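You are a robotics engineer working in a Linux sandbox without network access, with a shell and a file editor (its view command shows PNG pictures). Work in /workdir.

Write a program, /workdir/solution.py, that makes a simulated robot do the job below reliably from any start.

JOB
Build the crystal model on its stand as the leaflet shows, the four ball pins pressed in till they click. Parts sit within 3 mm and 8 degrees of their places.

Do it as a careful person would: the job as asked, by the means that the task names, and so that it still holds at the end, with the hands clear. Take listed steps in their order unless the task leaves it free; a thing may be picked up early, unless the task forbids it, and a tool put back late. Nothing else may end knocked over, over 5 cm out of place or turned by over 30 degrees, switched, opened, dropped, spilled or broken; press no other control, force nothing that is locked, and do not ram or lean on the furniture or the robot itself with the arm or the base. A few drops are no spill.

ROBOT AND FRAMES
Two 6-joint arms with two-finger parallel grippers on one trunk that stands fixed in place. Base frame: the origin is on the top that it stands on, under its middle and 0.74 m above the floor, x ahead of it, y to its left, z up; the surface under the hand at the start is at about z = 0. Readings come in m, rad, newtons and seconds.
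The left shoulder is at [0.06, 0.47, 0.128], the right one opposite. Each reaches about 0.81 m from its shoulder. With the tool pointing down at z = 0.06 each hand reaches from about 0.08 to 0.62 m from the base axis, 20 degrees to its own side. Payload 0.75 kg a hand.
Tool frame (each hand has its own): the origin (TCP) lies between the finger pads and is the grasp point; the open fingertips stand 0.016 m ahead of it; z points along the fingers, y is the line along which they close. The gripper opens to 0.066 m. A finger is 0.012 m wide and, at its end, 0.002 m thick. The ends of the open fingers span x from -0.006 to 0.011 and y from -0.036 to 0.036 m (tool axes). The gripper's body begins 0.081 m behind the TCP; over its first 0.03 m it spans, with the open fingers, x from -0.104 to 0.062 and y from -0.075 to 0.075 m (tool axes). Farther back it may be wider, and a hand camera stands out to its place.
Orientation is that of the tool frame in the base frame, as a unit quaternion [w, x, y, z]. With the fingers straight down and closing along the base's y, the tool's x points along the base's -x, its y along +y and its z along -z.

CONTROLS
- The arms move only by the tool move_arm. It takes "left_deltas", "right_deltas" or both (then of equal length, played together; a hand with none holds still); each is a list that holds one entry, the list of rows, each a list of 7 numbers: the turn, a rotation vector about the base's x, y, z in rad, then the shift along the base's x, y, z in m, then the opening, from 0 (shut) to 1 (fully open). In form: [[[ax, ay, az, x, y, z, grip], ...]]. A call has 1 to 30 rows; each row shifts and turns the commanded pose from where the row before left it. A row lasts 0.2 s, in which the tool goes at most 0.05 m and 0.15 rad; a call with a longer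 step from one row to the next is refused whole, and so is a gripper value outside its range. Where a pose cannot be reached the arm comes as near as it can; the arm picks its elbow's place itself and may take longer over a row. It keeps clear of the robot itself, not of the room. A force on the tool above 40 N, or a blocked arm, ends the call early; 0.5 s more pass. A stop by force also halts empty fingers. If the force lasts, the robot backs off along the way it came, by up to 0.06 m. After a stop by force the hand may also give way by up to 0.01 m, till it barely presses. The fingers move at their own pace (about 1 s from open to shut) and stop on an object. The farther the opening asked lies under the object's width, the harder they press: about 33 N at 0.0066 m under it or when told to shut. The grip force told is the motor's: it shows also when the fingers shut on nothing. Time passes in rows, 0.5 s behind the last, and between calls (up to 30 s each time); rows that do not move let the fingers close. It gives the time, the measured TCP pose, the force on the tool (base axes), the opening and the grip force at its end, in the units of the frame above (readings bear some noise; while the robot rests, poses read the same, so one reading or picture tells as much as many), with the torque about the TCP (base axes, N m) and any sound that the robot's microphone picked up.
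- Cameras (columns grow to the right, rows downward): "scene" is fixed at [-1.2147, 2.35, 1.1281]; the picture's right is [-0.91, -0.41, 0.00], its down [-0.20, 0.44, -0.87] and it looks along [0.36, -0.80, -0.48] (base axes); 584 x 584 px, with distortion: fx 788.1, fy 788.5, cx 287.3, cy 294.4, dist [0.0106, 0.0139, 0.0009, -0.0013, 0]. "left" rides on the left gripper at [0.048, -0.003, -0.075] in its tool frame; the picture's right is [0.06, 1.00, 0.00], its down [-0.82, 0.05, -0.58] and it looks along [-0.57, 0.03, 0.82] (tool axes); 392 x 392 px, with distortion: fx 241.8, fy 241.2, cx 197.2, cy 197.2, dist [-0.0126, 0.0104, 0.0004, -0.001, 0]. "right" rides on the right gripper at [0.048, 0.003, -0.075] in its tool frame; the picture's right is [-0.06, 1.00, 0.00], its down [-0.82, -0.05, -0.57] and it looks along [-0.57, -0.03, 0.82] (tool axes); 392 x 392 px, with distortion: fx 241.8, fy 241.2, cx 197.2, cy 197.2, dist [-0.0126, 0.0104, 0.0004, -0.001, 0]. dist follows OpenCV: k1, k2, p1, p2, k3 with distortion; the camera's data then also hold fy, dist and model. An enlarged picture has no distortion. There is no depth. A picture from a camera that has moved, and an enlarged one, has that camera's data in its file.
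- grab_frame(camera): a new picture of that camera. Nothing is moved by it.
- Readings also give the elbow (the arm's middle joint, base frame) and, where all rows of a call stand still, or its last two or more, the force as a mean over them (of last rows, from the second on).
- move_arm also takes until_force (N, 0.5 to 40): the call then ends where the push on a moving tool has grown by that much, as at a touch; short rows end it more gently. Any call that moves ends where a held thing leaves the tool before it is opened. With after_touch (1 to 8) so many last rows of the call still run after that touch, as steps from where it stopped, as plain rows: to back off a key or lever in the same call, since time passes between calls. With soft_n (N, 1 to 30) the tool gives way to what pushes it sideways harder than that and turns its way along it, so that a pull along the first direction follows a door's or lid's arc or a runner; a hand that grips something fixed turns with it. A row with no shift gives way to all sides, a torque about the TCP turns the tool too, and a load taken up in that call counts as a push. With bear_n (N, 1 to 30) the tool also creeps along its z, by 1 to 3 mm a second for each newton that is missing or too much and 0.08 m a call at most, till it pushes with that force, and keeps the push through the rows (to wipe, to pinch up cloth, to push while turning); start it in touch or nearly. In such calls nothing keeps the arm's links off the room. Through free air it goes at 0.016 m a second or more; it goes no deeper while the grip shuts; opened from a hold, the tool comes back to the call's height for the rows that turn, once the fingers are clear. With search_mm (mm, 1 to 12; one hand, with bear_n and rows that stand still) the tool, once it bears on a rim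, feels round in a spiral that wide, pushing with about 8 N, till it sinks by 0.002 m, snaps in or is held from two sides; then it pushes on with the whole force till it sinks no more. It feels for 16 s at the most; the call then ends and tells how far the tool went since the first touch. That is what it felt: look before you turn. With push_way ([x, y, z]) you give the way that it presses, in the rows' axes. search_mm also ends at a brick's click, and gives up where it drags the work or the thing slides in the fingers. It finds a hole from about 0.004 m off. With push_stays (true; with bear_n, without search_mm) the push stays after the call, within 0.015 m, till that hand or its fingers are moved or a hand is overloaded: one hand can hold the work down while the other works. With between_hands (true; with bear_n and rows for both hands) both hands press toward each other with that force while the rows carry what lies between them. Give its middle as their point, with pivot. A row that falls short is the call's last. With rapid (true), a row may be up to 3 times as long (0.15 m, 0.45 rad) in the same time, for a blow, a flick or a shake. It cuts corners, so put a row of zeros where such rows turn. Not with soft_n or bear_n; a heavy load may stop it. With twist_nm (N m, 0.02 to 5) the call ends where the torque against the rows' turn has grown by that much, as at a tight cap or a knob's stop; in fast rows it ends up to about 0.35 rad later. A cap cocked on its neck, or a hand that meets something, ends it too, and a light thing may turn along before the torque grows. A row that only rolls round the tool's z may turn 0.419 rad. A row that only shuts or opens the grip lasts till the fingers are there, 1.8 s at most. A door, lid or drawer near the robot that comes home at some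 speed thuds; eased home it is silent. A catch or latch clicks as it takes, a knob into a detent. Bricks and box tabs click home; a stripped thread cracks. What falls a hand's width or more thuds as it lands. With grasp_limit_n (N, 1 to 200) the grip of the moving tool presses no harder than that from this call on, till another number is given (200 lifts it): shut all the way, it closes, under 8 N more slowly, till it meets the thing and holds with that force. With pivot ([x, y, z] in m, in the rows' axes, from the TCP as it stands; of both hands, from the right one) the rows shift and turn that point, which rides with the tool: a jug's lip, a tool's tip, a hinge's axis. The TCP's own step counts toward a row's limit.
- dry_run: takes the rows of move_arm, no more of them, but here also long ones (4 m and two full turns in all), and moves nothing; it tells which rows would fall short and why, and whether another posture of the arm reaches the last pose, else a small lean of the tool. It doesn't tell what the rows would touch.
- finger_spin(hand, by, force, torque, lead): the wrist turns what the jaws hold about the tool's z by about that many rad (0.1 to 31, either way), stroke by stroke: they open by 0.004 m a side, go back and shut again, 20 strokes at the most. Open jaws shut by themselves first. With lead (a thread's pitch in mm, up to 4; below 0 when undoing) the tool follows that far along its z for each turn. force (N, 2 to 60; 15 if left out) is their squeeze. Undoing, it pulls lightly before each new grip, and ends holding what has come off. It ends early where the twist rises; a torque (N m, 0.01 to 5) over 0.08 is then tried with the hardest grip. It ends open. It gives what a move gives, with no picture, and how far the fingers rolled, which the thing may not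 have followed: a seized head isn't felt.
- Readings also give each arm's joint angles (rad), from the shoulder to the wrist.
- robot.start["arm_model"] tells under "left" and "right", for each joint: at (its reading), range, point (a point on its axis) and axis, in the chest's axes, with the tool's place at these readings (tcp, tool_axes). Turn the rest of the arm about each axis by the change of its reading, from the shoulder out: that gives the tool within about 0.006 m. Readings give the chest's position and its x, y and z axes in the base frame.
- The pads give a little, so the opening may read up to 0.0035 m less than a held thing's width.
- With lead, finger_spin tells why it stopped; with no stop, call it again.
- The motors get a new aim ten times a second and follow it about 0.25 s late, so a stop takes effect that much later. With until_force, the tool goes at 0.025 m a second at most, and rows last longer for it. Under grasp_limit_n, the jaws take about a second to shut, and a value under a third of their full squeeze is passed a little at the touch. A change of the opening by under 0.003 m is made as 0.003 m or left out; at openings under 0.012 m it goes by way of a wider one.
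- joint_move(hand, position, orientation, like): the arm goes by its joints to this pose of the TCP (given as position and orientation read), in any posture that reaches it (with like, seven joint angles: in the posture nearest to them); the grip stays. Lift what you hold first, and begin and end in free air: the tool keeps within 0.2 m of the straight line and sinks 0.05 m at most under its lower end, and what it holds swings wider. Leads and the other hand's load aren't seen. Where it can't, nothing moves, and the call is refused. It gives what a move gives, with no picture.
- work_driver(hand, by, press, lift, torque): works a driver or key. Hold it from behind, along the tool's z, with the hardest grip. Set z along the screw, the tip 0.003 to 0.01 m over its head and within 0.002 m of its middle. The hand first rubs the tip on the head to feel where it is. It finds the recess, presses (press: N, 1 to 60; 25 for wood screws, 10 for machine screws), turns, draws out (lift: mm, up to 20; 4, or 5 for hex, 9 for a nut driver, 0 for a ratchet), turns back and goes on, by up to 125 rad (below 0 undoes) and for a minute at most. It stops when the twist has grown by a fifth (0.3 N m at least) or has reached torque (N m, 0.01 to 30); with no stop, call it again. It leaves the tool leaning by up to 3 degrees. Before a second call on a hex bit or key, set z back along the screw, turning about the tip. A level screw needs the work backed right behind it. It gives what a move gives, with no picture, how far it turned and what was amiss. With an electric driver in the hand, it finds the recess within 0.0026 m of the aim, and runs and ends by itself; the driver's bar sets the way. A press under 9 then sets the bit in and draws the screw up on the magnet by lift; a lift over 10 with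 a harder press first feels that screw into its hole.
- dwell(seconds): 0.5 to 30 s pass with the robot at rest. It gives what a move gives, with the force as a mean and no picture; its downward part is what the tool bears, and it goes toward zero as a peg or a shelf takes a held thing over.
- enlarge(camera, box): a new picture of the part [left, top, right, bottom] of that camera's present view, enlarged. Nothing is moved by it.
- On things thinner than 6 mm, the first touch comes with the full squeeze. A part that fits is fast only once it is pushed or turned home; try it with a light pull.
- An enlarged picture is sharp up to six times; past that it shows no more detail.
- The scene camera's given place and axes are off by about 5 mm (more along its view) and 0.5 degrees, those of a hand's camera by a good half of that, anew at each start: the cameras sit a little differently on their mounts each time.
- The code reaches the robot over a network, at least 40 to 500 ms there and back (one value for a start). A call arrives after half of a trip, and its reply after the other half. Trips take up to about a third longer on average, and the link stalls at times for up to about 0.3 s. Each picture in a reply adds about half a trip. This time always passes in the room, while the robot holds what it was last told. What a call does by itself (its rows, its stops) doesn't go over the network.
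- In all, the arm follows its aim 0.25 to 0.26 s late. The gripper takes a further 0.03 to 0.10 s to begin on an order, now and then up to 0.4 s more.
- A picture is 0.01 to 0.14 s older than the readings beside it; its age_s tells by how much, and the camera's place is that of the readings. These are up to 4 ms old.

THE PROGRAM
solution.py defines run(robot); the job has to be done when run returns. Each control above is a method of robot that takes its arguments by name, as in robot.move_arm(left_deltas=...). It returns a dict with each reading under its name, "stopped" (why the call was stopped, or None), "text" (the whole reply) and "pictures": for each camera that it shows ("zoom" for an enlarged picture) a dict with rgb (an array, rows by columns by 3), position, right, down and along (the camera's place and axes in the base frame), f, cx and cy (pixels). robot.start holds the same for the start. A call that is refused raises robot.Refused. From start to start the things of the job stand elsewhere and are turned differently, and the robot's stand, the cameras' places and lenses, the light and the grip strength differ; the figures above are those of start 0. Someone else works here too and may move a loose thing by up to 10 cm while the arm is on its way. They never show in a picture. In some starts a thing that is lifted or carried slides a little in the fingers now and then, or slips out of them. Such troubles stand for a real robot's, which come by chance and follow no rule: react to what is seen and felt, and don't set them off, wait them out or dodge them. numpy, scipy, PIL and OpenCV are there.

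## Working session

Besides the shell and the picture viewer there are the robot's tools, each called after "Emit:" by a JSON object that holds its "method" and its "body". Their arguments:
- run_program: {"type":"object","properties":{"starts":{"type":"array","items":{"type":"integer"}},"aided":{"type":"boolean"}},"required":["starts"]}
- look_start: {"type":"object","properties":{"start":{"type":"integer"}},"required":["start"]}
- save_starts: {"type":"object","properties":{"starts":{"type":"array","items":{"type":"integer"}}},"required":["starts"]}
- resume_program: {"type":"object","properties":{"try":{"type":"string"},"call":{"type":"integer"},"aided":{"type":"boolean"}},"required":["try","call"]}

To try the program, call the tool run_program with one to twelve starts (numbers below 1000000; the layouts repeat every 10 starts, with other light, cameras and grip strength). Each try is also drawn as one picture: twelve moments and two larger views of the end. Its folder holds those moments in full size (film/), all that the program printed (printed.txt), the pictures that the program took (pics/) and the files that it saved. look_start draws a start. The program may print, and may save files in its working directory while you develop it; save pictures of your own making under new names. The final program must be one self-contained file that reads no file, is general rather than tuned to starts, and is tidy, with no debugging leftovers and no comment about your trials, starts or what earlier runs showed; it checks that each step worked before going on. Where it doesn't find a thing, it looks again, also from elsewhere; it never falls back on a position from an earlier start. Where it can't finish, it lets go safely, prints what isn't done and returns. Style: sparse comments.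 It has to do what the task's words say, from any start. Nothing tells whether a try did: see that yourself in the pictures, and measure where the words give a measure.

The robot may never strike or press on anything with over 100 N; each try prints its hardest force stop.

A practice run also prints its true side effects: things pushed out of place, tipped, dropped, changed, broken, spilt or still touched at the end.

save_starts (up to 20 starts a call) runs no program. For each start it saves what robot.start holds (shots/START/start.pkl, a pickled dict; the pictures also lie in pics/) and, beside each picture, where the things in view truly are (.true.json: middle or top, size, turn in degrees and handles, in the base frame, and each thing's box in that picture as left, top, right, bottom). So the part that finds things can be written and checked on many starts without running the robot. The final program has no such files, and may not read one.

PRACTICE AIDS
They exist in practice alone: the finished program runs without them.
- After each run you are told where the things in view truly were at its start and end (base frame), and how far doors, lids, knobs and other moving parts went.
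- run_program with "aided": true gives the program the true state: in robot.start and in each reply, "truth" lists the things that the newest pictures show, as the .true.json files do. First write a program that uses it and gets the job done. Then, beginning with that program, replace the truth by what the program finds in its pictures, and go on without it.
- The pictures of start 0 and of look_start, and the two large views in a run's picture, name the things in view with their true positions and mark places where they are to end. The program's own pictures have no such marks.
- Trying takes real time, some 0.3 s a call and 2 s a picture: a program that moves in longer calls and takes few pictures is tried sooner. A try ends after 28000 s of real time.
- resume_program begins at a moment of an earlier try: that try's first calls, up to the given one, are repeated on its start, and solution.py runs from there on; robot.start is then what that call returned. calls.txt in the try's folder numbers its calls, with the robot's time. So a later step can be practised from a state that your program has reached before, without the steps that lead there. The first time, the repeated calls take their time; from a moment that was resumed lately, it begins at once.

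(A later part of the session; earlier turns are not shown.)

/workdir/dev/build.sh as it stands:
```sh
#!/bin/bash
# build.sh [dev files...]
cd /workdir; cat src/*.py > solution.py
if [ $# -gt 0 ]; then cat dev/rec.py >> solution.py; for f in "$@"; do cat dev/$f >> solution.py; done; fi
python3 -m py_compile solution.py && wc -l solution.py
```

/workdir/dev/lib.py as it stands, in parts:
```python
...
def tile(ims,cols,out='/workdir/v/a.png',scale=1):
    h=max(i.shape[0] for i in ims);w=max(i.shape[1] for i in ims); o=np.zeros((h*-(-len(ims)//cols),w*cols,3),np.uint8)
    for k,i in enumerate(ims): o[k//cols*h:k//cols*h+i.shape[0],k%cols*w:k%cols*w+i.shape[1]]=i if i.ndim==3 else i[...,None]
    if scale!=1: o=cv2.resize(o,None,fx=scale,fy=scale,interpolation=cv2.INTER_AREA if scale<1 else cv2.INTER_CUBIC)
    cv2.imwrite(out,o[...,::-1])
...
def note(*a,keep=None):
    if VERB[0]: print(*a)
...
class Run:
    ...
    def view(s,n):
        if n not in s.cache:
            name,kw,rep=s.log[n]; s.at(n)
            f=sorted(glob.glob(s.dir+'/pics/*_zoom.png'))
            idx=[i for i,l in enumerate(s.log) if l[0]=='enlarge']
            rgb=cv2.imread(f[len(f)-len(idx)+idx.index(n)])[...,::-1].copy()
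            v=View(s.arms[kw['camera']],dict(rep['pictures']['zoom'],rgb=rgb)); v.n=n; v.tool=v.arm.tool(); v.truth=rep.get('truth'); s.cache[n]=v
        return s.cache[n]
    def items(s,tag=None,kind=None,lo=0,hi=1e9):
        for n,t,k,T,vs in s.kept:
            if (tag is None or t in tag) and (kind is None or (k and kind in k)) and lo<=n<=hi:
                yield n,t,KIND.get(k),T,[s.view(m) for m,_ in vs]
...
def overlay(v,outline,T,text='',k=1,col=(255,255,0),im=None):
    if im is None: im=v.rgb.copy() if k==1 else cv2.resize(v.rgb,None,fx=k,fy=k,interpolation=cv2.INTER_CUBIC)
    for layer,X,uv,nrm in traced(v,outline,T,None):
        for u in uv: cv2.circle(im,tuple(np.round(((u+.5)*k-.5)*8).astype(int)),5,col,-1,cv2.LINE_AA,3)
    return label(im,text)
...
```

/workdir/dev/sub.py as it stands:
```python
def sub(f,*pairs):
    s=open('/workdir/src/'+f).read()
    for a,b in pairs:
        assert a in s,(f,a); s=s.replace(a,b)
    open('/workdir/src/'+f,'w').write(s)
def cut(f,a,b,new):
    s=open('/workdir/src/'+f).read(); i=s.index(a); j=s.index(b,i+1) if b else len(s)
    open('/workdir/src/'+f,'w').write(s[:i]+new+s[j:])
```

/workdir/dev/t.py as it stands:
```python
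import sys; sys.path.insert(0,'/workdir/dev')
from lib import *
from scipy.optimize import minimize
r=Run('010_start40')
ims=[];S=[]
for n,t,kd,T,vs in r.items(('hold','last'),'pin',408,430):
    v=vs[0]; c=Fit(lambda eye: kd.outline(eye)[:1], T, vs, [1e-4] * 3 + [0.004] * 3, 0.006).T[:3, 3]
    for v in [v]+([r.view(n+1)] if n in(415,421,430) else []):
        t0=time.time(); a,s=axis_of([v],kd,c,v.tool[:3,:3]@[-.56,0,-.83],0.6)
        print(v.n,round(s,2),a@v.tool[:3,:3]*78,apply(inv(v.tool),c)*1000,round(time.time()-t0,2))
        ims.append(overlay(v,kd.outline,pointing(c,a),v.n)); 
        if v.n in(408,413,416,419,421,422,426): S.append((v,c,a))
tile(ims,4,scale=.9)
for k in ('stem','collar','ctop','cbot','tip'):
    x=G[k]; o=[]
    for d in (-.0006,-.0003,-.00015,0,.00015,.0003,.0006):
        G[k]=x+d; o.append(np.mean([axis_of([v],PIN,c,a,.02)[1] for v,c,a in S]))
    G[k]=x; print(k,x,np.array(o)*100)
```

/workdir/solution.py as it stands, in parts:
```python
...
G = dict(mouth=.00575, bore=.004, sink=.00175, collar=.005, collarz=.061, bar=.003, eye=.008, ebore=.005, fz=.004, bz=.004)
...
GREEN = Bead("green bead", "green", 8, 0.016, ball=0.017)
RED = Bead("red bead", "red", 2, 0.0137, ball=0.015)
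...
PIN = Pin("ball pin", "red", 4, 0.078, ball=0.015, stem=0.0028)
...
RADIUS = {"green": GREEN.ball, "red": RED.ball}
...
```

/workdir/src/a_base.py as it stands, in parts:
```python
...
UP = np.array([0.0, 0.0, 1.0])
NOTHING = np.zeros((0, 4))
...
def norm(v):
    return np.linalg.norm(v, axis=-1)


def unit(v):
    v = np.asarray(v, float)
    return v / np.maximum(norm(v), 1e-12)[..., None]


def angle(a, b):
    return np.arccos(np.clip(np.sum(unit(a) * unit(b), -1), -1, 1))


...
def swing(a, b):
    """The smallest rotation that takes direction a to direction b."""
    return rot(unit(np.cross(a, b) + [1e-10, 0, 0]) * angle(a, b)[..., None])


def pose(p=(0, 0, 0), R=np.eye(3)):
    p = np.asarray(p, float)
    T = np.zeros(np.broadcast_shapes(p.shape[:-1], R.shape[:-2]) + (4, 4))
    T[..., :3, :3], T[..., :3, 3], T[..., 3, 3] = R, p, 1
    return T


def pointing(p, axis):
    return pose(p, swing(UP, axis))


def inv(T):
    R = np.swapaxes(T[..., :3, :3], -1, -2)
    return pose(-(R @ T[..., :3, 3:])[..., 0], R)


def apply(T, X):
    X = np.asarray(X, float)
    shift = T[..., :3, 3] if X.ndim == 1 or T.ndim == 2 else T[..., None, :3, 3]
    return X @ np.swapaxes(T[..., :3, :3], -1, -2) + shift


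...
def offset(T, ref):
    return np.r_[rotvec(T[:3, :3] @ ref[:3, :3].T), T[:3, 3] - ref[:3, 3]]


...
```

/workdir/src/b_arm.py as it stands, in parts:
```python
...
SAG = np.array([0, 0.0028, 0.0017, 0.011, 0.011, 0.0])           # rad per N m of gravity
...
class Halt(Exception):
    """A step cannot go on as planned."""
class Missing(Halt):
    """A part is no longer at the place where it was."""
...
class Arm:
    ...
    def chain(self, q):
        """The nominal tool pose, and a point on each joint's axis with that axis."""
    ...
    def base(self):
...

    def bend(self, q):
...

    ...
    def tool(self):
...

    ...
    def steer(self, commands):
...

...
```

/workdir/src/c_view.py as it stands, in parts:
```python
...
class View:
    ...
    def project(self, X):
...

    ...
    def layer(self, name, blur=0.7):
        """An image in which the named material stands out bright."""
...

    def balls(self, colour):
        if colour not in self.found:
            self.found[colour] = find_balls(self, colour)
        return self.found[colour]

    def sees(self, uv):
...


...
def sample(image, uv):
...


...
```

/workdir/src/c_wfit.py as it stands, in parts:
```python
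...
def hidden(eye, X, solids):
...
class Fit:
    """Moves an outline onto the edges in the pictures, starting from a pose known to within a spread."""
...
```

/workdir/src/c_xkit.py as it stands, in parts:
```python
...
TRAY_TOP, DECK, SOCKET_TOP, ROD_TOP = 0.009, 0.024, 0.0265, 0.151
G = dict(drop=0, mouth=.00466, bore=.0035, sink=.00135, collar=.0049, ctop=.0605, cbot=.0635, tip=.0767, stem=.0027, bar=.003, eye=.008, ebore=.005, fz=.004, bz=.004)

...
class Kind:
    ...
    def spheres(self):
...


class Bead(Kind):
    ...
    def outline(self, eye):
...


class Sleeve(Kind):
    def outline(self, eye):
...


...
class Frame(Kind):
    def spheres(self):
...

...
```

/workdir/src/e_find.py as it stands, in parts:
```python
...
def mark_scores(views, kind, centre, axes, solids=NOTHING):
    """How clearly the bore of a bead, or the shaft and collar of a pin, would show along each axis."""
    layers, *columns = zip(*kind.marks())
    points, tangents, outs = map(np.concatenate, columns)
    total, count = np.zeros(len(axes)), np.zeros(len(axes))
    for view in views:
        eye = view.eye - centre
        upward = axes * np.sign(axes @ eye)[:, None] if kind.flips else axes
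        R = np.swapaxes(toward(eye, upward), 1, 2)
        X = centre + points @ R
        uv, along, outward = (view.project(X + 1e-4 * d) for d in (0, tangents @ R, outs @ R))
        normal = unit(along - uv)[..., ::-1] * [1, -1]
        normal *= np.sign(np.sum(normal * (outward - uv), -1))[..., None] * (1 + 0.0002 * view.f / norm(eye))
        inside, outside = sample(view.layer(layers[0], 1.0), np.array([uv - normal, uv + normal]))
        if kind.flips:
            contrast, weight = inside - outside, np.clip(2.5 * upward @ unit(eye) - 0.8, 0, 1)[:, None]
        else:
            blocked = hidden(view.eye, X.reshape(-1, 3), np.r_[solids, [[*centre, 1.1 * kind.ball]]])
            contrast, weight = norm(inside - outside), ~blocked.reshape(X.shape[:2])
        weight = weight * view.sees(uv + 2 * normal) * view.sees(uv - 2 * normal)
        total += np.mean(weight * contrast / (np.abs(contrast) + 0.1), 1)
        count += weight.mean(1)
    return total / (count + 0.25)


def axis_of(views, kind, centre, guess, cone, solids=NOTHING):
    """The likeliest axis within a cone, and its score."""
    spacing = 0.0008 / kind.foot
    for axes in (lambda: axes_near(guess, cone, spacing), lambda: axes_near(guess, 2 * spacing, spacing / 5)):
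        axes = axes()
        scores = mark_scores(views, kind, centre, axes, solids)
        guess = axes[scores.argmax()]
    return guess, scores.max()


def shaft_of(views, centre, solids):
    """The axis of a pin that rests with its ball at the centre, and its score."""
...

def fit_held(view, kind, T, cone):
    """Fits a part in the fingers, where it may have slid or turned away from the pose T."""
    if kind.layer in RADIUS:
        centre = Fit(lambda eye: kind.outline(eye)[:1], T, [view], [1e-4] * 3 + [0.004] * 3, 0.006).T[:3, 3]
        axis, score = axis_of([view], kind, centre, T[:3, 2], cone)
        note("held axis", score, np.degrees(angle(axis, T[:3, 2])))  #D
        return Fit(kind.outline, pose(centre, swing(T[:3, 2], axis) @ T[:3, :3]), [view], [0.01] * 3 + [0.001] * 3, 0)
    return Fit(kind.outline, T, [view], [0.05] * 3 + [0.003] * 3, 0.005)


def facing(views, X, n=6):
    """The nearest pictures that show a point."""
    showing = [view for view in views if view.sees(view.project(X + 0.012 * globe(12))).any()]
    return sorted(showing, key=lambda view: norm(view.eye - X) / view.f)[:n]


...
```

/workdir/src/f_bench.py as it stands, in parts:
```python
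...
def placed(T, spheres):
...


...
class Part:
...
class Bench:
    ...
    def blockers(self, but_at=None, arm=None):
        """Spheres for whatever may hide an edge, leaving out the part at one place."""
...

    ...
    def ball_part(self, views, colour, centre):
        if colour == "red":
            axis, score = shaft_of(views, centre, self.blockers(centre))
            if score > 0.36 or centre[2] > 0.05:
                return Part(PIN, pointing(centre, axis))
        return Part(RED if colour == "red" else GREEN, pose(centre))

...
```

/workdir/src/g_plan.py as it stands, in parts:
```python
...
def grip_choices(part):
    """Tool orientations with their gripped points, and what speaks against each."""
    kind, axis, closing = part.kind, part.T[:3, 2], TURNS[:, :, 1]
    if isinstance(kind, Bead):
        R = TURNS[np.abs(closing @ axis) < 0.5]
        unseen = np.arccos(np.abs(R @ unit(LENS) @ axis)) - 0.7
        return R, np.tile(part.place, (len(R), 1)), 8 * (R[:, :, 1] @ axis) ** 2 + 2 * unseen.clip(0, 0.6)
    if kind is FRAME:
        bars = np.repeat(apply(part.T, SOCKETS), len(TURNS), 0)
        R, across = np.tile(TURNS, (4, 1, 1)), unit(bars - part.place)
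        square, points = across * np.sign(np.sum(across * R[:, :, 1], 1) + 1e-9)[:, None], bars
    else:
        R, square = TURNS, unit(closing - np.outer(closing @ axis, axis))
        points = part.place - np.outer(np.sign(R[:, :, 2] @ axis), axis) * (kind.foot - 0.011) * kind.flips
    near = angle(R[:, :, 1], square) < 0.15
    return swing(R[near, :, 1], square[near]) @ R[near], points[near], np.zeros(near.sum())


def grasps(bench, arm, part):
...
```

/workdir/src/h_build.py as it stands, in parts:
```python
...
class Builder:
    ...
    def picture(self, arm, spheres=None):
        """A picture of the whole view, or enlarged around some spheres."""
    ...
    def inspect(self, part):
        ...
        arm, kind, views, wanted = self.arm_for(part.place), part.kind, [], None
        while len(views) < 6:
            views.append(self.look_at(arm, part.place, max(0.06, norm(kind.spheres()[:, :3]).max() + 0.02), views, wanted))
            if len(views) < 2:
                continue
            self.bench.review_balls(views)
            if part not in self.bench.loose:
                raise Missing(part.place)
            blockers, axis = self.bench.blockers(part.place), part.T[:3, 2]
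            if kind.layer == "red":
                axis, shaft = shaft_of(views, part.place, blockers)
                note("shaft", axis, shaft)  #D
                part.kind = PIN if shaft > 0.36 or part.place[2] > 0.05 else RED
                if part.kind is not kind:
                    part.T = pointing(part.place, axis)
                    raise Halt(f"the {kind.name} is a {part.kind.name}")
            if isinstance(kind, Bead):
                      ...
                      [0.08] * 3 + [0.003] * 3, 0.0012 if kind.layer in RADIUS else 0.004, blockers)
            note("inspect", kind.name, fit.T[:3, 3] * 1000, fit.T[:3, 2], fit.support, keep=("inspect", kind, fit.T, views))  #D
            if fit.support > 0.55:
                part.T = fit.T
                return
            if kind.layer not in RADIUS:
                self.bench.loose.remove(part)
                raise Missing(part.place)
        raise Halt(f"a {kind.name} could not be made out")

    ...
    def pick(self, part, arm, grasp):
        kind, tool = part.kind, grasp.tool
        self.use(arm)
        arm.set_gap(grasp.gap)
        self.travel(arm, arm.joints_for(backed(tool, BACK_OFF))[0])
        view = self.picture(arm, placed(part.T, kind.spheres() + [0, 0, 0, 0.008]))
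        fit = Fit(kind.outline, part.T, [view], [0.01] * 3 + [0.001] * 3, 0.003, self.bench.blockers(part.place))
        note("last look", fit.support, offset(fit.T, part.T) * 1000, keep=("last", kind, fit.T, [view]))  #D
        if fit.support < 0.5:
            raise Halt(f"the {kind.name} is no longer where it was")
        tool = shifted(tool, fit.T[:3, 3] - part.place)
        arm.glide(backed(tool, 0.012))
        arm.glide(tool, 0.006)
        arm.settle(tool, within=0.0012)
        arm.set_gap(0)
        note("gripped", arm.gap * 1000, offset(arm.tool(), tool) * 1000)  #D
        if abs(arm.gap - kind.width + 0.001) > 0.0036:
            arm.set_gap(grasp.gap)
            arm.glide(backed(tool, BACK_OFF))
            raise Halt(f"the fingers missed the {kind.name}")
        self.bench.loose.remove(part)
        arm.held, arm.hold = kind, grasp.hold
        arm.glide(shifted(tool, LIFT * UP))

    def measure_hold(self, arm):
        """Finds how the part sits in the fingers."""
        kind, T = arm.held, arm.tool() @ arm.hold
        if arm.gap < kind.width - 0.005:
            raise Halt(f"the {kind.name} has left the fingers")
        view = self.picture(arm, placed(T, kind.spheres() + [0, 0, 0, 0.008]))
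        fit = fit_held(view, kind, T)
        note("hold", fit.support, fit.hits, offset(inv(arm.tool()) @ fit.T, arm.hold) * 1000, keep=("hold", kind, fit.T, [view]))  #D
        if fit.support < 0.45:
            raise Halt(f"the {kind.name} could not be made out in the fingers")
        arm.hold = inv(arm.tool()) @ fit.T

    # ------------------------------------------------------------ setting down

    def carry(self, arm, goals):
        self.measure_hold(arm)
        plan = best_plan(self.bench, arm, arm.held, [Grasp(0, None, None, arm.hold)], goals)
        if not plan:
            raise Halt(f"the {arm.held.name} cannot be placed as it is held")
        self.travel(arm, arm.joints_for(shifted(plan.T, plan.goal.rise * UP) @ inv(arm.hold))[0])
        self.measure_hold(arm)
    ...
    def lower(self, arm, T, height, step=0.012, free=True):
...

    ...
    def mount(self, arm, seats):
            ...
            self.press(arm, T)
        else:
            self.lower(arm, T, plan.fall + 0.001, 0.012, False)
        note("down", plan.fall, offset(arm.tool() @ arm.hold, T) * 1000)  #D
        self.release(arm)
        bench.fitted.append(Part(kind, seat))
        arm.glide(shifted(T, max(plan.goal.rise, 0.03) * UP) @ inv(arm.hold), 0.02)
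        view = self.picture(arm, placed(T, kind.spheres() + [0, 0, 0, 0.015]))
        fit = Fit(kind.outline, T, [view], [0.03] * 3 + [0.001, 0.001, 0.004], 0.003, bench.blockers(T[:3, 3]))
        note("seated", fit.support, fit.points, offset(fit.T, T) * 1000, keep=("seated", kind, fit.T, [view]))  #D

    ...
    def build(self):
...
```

View /workdir/v/a.png

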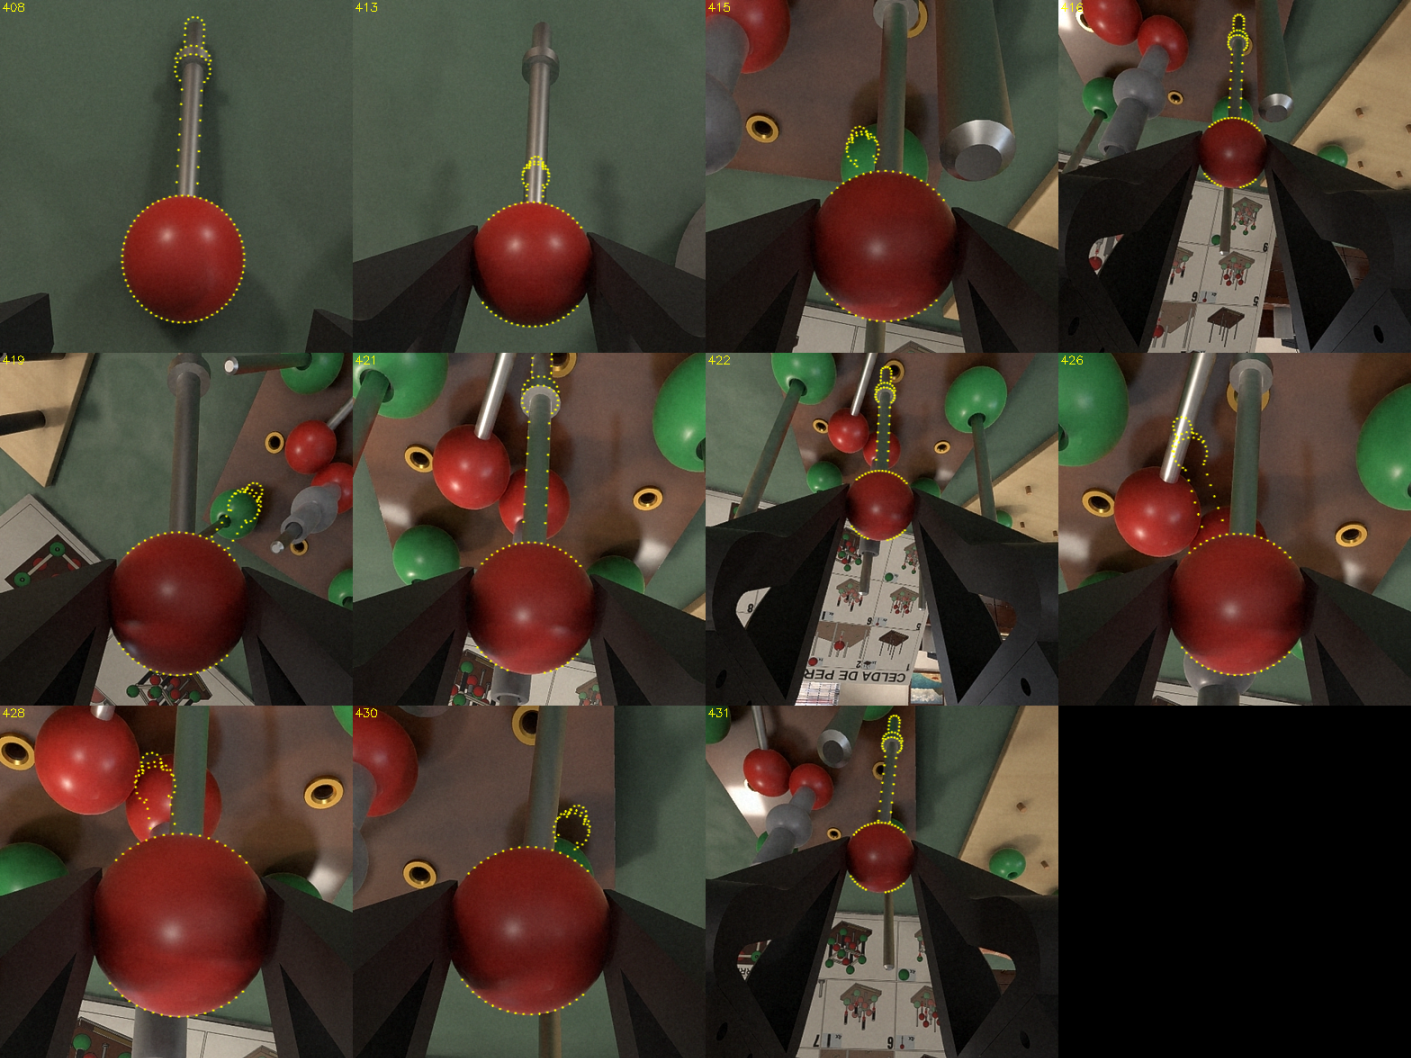

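```bash
cd /workdir; cat > dev/e.py <<'EOF'
from sub import *
sub('c_view.py',('''    def balls(self, colour):''','''    def edges(self, blur):
        """The direction of the edge at each pixel, faint or strong, as a vector of the doubled angle."""
        if ("edges", blur) not in self.layers:
            dy, dx = np.gradient(self.layer("any", blur), axis=(0, 1))
            power = np.sum(dx * dx + dy * dy, 2)
            scale = np.sqrt(power * (cv2.dilate(power, np.ones((3, 3))) + 4 * np.median(power))) + 1e-9
            self.layers["edges", blur] = np.dstack([np.sum(dx * dx - dy * dy, 2), np.sum(2 * dx * dy, 2)]) / scale[..., None]
        return self.layers["edges", blur]

    def balls(self, colour):'''))
cut('e_find.py','''        normal *= np.sign(np.sum(normal * (outward - uv), -1))[..., None] * (1''','def axis_of','''        normal *= np.sign(np.sum(normal * (outward - uv), -1))[..., None]
        blur = round(0.5 + 0.00015 * view.f / norm(eye), 1)
        if kind.flips:
            inside, outside = sample(view.layer("dark", 1.0), np.array([uv - 1.5 * blur * normal, uv + 1.5 * blur * normal]))
            match = (inside - outside) / (np.abs(inside - outside) + 0.1)
            weight = np.clip(2.5 * upward @ unit(eye) - 0.8, 0, 1)[:, None]
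        else:
            (x, y), edges = np.moveaxis(normal, -1, 0), sample(view.edges(blur), uv)
            match = edges[..., 0] * (x * x - y * y) + edges[..., 1] * 2 * x * y
            weight = ~hidden(view.eye, X.reshape(-1, 3), np.r_[solids, [[*centre, 1.1 * kind.ball]]]).reshape(match.shape)
        weight = weight * view.sees(uv + 3 * normal) * view.sees(uv - 3 * normal)
        total += np.mean(weight * match, 1)
        count += weight.mean(1)
    return total / (count + 0.25)


''')
EOF
(cd dev; python3 e.py); python3 dev/t.py | cut -c1-300
```

```text
408 0.38 [-48.2   -0.17 -61.33] [ 1.63  0.04 56.38] 0.25
413 0.38 [-49.1    0.57 -60.61] [ 2.26 -0.19  8.41] 0.18
415 0.36 [-61.29  -0.19 -48.25] [ 2.28 -0.17  8.51] 0.17
416 0.4 [-49.23   0.06 -60.5 ] [ 2.28 -0.17  8.51] 0.17
419 0.41 [-49.64  -0.38 -60.16] [2.34 0.01 8.38] 0.17
421 0.39 [-65.01  -0.06 -43.1 ] [ 2.21 -0.23  8.31] 0.17
422 0.37 [-49.43   0.18 -60.34] [ 2.21 -0.23  8.31] 0.16
426 0.4 [-64.44  -0.71 -43.94] [ 2.07 -0.24  8.06] 0.18
428 0.34 [-68.48  -0.64 -37.33] [1.95 0.02 8.  ] 0.18
430 0.35 [-46.02  -5.51 -62.73] [2.54 0.07 8.54] 0.17
431 0.39 [-51.06  -4.63 -58.78] [2.54 0.07 8.54] 0.16
stem 0.0027 [33.91 35.33 37.29 39.02 38.72 36.23 29.69]
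collar 0.0049 [35.5  36.38 37.65 39.02 40.82 42.74 45.32]
ctop 0.0605 [37.98 38.89 39.07 39.02 38.82 38.64 37.61]
cbot 0.0635 [36.56 38.03 38.54 39.02 39.36 39.45 39.41]
tip 0.0767 [40.22 39.65 39.32 39.02 38.7  38.52 38.28]
```

View /workdir/v/a.png

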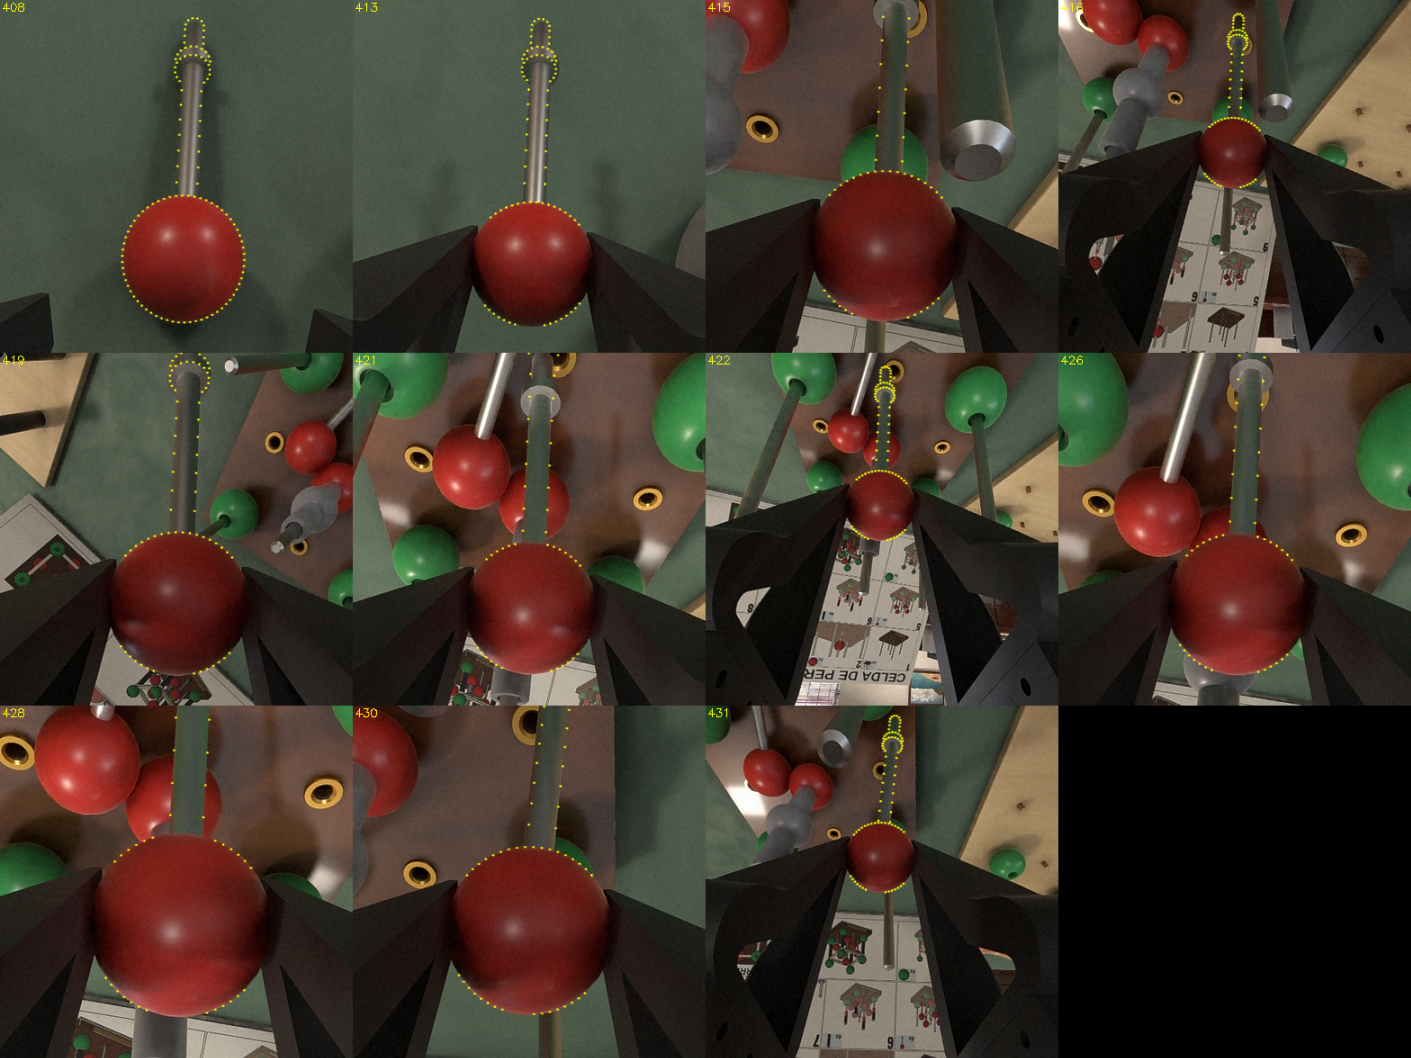

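```bash
cd /workdir; cat > dev/e.py <<'EOF'
from sub import *
sub('e_find.py',('''    return total / (count + 0.25)


def axis_of''','''    return total / (count + 0.25) if kind.flips else 0.15 + (total - 0.15 * count) / len(views)


def axis_of'''))
EOF
(cd dev; python3 e.py); cat > dev/t.py <<'EOF'
import sys; sys.path.insert(0,'/workdir/dev')
from lib import *
r=Run('010_start40')
G['collar']=.0055
ims=[];S=[]
for n,t,kd,T,vs in r.items(('hold','last'),'pin',408,480):
    v=vs[0]; c=Fit(lambda eye: kd.outline(eye)[:1], T, vs, [1e-4] * 3 + [0.004] * 3, 0.006).T[:3, 3]
    for v in [v]+([r.view(n+1)] if n+1<len(r.log) and r.log[n+1][0]=='enlarge' and r.view(n+1).f<300 else []):
        if v.n in(408,413,419,421,426) or v.f<300:
            a,s=axis_of([v],kd,c,v.tool[:3,:3]@[-.56,0,-.83],0.6)
            print(v.n,round(s,2),a@v.tool[:3,:3]*78,apply(inv(v.tool),c)*1000)
            S.append(([v],c,a))
for ns in ((401,403),(331,333),(380,382)):
    V=[r.view(n) for n in ns]; T=list(r.items(('inspect',),lo=ns[1],hi=ns[1]))[0][3]
    c=Fit(lambda eye: kd.outline(eye)[:1], T, V, [1e-4] * 3 + [0.004] * 3, 0.002).T[:3, 3]
    a,s=shaft_of(V,c,NOTHING); S.append((V,c,a)); print(c*1000,a*78,s)
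for step in (.0003,.00015,.0001):
  for k in ('collar','stem','ctop','cbot','tip'):
    x=G[k]; o=[]; ds=np.arange(-2,3)*step
    for d in ds:
        G[k]=x+d; o.append(np.mean([len(v)*axis_of(v,PIN,c,a,.02)[1] for v,c,a in S]))
    G[k]=x+ds[np.argmax(o)]
    if step<.00012: print(k,round(G[k]*1000,2),np.array(o)*100)
print(np.array([axis_of(v,PIN,c,a,.02)[1] for v,c,a in S]))
EOF
python3 dev/t.py | cut -c1-300
```

```text
408 0.57 [-47.57  -0.38 -61.82] [ 1.63  0.04 56.38]
413 0.6 [-48.57   0.21 -61.03] [ 2.26 -0.19  8.41]
416 0.6 [-48.6   -0.11 -61.01] [ 2.28 -0.17  8.51]
419 0.49 [-48.64  -0.27 -60.97] [2.34 0.01 8.38]
421 0.57 [-48.9   -0.28 -60.77] [ 2.21 -0.23  8.31]
422 0.56 [-48.95  -0.03 -60.73] [ 2.21 -0.23  8.31]
426 0.5 [-50.83  -1.08 -59.15] [ 2.07 -0.24  8.06]
431 0.6 [-50.47  -4.39 -59.31] [2.54 0.07 8.54]
443 0.56 [-50.16 -15.31 -57.74] [ 1.44 -0.11  7.17]
455 0.56 [-50.88 -17.67 -56.42] [1.27 0.02 6.68]
463 0.56 [-50.83 -17.67 -56.46] [1.02 0.31 6.96]
471 0.37 [-50.88 -17.66 -56.42] [1.26 0.42 7.2 ]
[106.81 -14.2   14.88] [16.66 75.36 11.3 ] 0.32596394710418425
[ 176.59 -167.12   15.52] [-39.74  66.97   4.5 ] 0.3027699942137264
[ 287.14 -251.29   24.5 ] [ 30.49 -71.7   -3.74] 0.22175109222303935
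collar 5.5 [56.64 57.85 58.15 57.54 55.85]
stem 2.9 [57.23 58.17 58.15 57.13 54.97]
ctop 60.8 [57.72 58.13 58.17 57.98 57.56]
cbot 63.95 [57.7  57.99 58.17 58.09 57.84]
tip 76.7 [57.87 58.04 58.17 58.14 58.14]
[0.58 0.64 0.6  0.53 0.64 0.61 0.55 0.63 0.59 0.58 0.6  0.39 0.37 0.33 0.2 ]
```

```bash
cd /workdir; sed -i 's/collar=.0049, ctop=.0605, cbot=.0635, tip=.0767, stem=.0027/collar=.0055, ctop=.0606, cbot=.0637, tip=.0766, stem=.00287/' src/c_xkit.py
cat > dev/t.py <<'EOF'
import sys; sys.path.insert(0,'/workdir/dev')
from lib import *
r=Run('010_start40')
ims=[];kd=PIN
for ns in ((401,403),(331,333),(380,382)):
    V=[r.view(n) for n in ns]; T=list(r.items(('inspect',),lo=ns[1],hi=ns[1]))[0][3]
    c=Fit(lambda eye: kd.outline(eye)[:1], T, V, [1e-4] * 3 + [0.004] * 3, 0.002).T[:3, 3]
    a,s=shaft_of(V,c,NOTHING); print(c*1000,a*78,s)
    for v in V:
        cv=Fit(lambda eye: kd.outline(eye)[:1], pointing(c,a), [v], [1e-4] * 3 + [0.0005] * 3, 0.001).T[:3, 3]
        print('  ',(cv-c)*1000,mark_scores([v],PIN,c,a[None]),axis_of([v],PIN,cv,a,.25)[0]*78,axis_of([v],PIN,cv,a,.25)[1], unit(v.eye-c))
        im=overlay(v,PIN.outline,pointing(c,a),v.n,3); x,y=(v.project(c-.03*a)*3).astype(int).clip(240,392*3-240); ims.append(im[y-240:y+240,x-240:x+240])
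tile(ims,3,scale=.9)
EOF
python3 dev/t.py | cut -c1-300
```

```text
[106.81 -14.2   14.88] [16.89 75.25 11.68] 0.3391854014723332
   [-0.08 -0.07 -0.15] [0.33] [16.1  75.94  7.59] 0.4108408768521077 [ 0.13 -0.3   0.94]
   [ 0.07  0.13 -0.06] [0.35] [15.59 74.97 14.82] 0.3566726371270929 [-0.38 -0.26  0.89]
[ 176.59 -167.12   15.52] [-39.44  67.1    5.11] 0.3179886615161706
   [-0.13 -0.05 -0.17] [0.22] [-38.12  66.61  13.96] 0.3281551260746418 [ 0.21 -0.26  0.94]
   [ 0.16  0.1  -0.1 ] [0.41] [-39.43  67.15   4.51] 0.42721050843495556 [-0.26  0.18  0.95]
[ 287.14 -251.29   24.5 ] [ 29.01 -72.04  -7.26] 0.21089715907075565
   [-0.08  0.03 -0.11] [0.32] [ 28.43 -71.99  -9.66] 0.31981577417826557 [0.3  0.13 0.94]
   [ 0.07 -0.09 -0.15] [0.1] [ 32.3  -70.88  -4.16] 0.1692248520029048 [-0.32  0.15  0.93]
```

View /workdir/v/a.png

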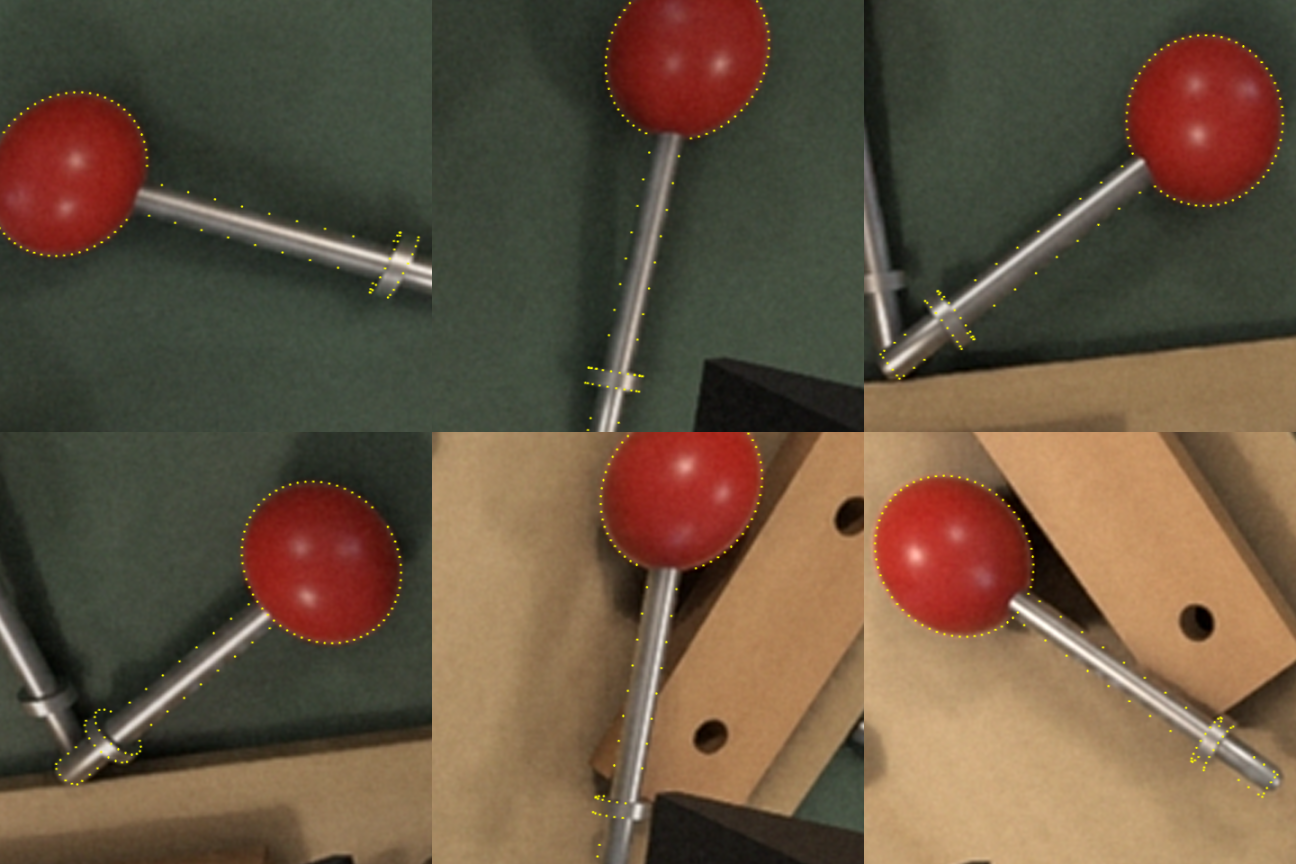

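```bash
cd /workdir; cat > dev/e.py <<'EOF'
from sub import *
cut('e_find.py','def fit_held','def facing','''def fit_part(views, kind, T, turn, shift, solids=NOTHING):
    """Fits a part that may have turned and shifted about so far from the pose T."""
    if kind.layer not in RADIUS:
        return Fit(kind.outline, T, views, [min(turn, 0.08)] * 3 + [shift] * 3, 1.5 * shift, solids)
    return Fit(lambda eye: kind.outline(eye)[:1], T, views, [1e-4] * 3 + [shift] * 3, 1.5 * shift, solids)


def aimed(T, axis):
    return pose(T[:3, 3], swing(T[:3, 2], axis) @ T[:3, :3])


''')
cut('h_build.py','            blockers, axis = self.bench.blockers(part.place), part.T[:3, 2]','        raise Halt(f"a {kind.name} could not be made out")','''            blockers = self.bench.blockers(part.place)
            fit = fit_part(views, kind, part.T, 0.08, 0.001 if kind.layer in RADIUS else 0.003, blockers)
            T, sure = fit.T, fit.support > 0.5
            if kind.layer in RADIUS:
                axis, score = axis_of(views, GREEN if kind is GREEN else RED, T[:3, 3], UP, np.pi / 2)
                sight = max((unit(view.eye - part.place) @ axis for view in views), key=abs)
                note("bore", axis, score, sight)  #D
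                wanted = axis * np.sign(sight) if score > 0.3 and wanted is None else None
                sure = score > 0.4 and (abs(sight) > 0.6 or wanted is None)
            if kind.layer == "red":
                shaft, shaft_score = shaft_of(views, T[:3, 3], blockers)
                note("shaft", shaft, shaft_score)  #D
                if kind is PIN:
                    axis, sure, wanted = shaft, shaft_score > 0.2, None
            if kind.layer in RADIUS:
                T = aimed(T, axis)
            note("inspect", kind.name, T[:3, 3] * 1000, T[:3, 2], fit.support, keep=("inspect", kind, T, views))  #D
            if sure:
                part.T = T
                return
            if kind.layer not in RADIUS:
                self.bench.loose.remove(part)
                raise Missing(part.place)
''')
cut('h_build.py','        view = self.picture(arm, placed(T, kind.spheres() + [0, 0, 0, 0.008]))\n        fit = fit_held','    # ------------------------------------------------------------ setting down','''        for margin, cone in ((0.012, 0.45), (0.06, 1.3)):
            view = self.picture(arm, placed(T, kind.spheres() + [0, 0, 0, margin]))
            fit, score = fit_part([view], kind, T, 0.05, 0.0035), 1
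            if kind.layer in RADIUS:
                axis, score = axis_of([view], kind, fit.T[:3, 3], T[:3, 2], cone)
                fit.T = aimed(fit.T, axis)
            note("hold", fit.support, score, offset(inv(arm.tool()) @ fit.T, arm.hold) * 1000, keep=("hold", kind, fit.T, [view]))  #D
            if fit.support > 0.45 and score > 0.36:
                arm.hold = inv(arm.tool()) @ fit.T
                return
        if isinstance(kind, Bead) and fit.support > 0.45:
            arm.hold = inv(arm.tool()) @ pose(fit.T[:3, 3], T[:3, :3])
            return
        raise Halt(f"the {kind.name} could not be made out in the fingers")

''')
sub('h_build.py',("fit = Fit(kind.outline, part.T, [view], [0.01] * 3 + [0.001] * 3, 0.003, self.bench.blockers(part.place))","fit = fit_part([view], kind, part.T, 0.01, 0.0015, self.bench.blockers(part.place))"),
 ("fit = Fit(kind.outline, T, [view], [0.03] * 3 + [0.001, 0.001, 0.004], 0.003, bench.blockers(T[:3, 3]))","fit = fit_part([view], kind, T, 0.03, 0.002, bench.blockers(T[:3, 3]))"))
sub('g_plan.py',('''    near = angle(R[:, :, 1], square) < 0.15
''','''    near = angle(R[:, :, 1], square) < 0.15
    if kind is PIN:
        near &= R[:, :, 0] @ axis < 0.05
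'''))
sub('f_bench.py',("if score > 0.36 or centre[2] > 0.05:","note('red ball', centre, score)  #D\n            if centre[1] < 0:"))
EOF
(cd dev; python3 e.py)
cat > dev/x_pins.py <<'EOF'
def press(self, arm, T):
    start = arm.command; arm.heard = ""
    ball = apply(inv(arm.base()), T[:3, 3]); _, points, axes = arm.chain(arm.q + arm.bend(arm.q))
    lever = np.sum(np.cross(ball - points, -UP) * axes, 1)
    note('lever', lever, 'flex', arm.cal[6:12] * 1000)
    self.lower(arm, T, 0, 0.006, False)
    start = arm.command
    for f in (0, 6, 12, 18, 24, 30, 36, 44, 52, 60):
        arm.steer([start + f * lever * (SAG + arm.cal[6:12].clip(0))])
        r = self.robot.log[-1][2]; Tn, points, axes = arm.chain(arm.q)
        tau = np.sum((np.cross(Tn[:3, 3] - points, arm.force) + r[arm.side + '_torque']) * axes, 1)
        note('press', f, 'F', arm.force, 'tau', tau, 'lag', (arm.command - arm.q) * 1000, 'ball', offset(arm.tool() @ arm.hold, T)[3:] * 1000)
        if 'click' in arm.heard and f >= 24 or norm(arm.force) > 34: break
    arm.steer([start])
    self.measure_hold(arm)
Builder.press = press
def main(b):
    global STEPS
    survey = b.survey
    def s():
        survey()
        b.bench.fitted = [Part(k, pose(p + z * UP)) for k, ps, z in STEPS[:3] for p in ps]
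    b.survey = s
    STEPS = STEPS[:4]
    b.build()
EOF
dev/build.sh x_pins.py
```

```text
1832 solution.py
```

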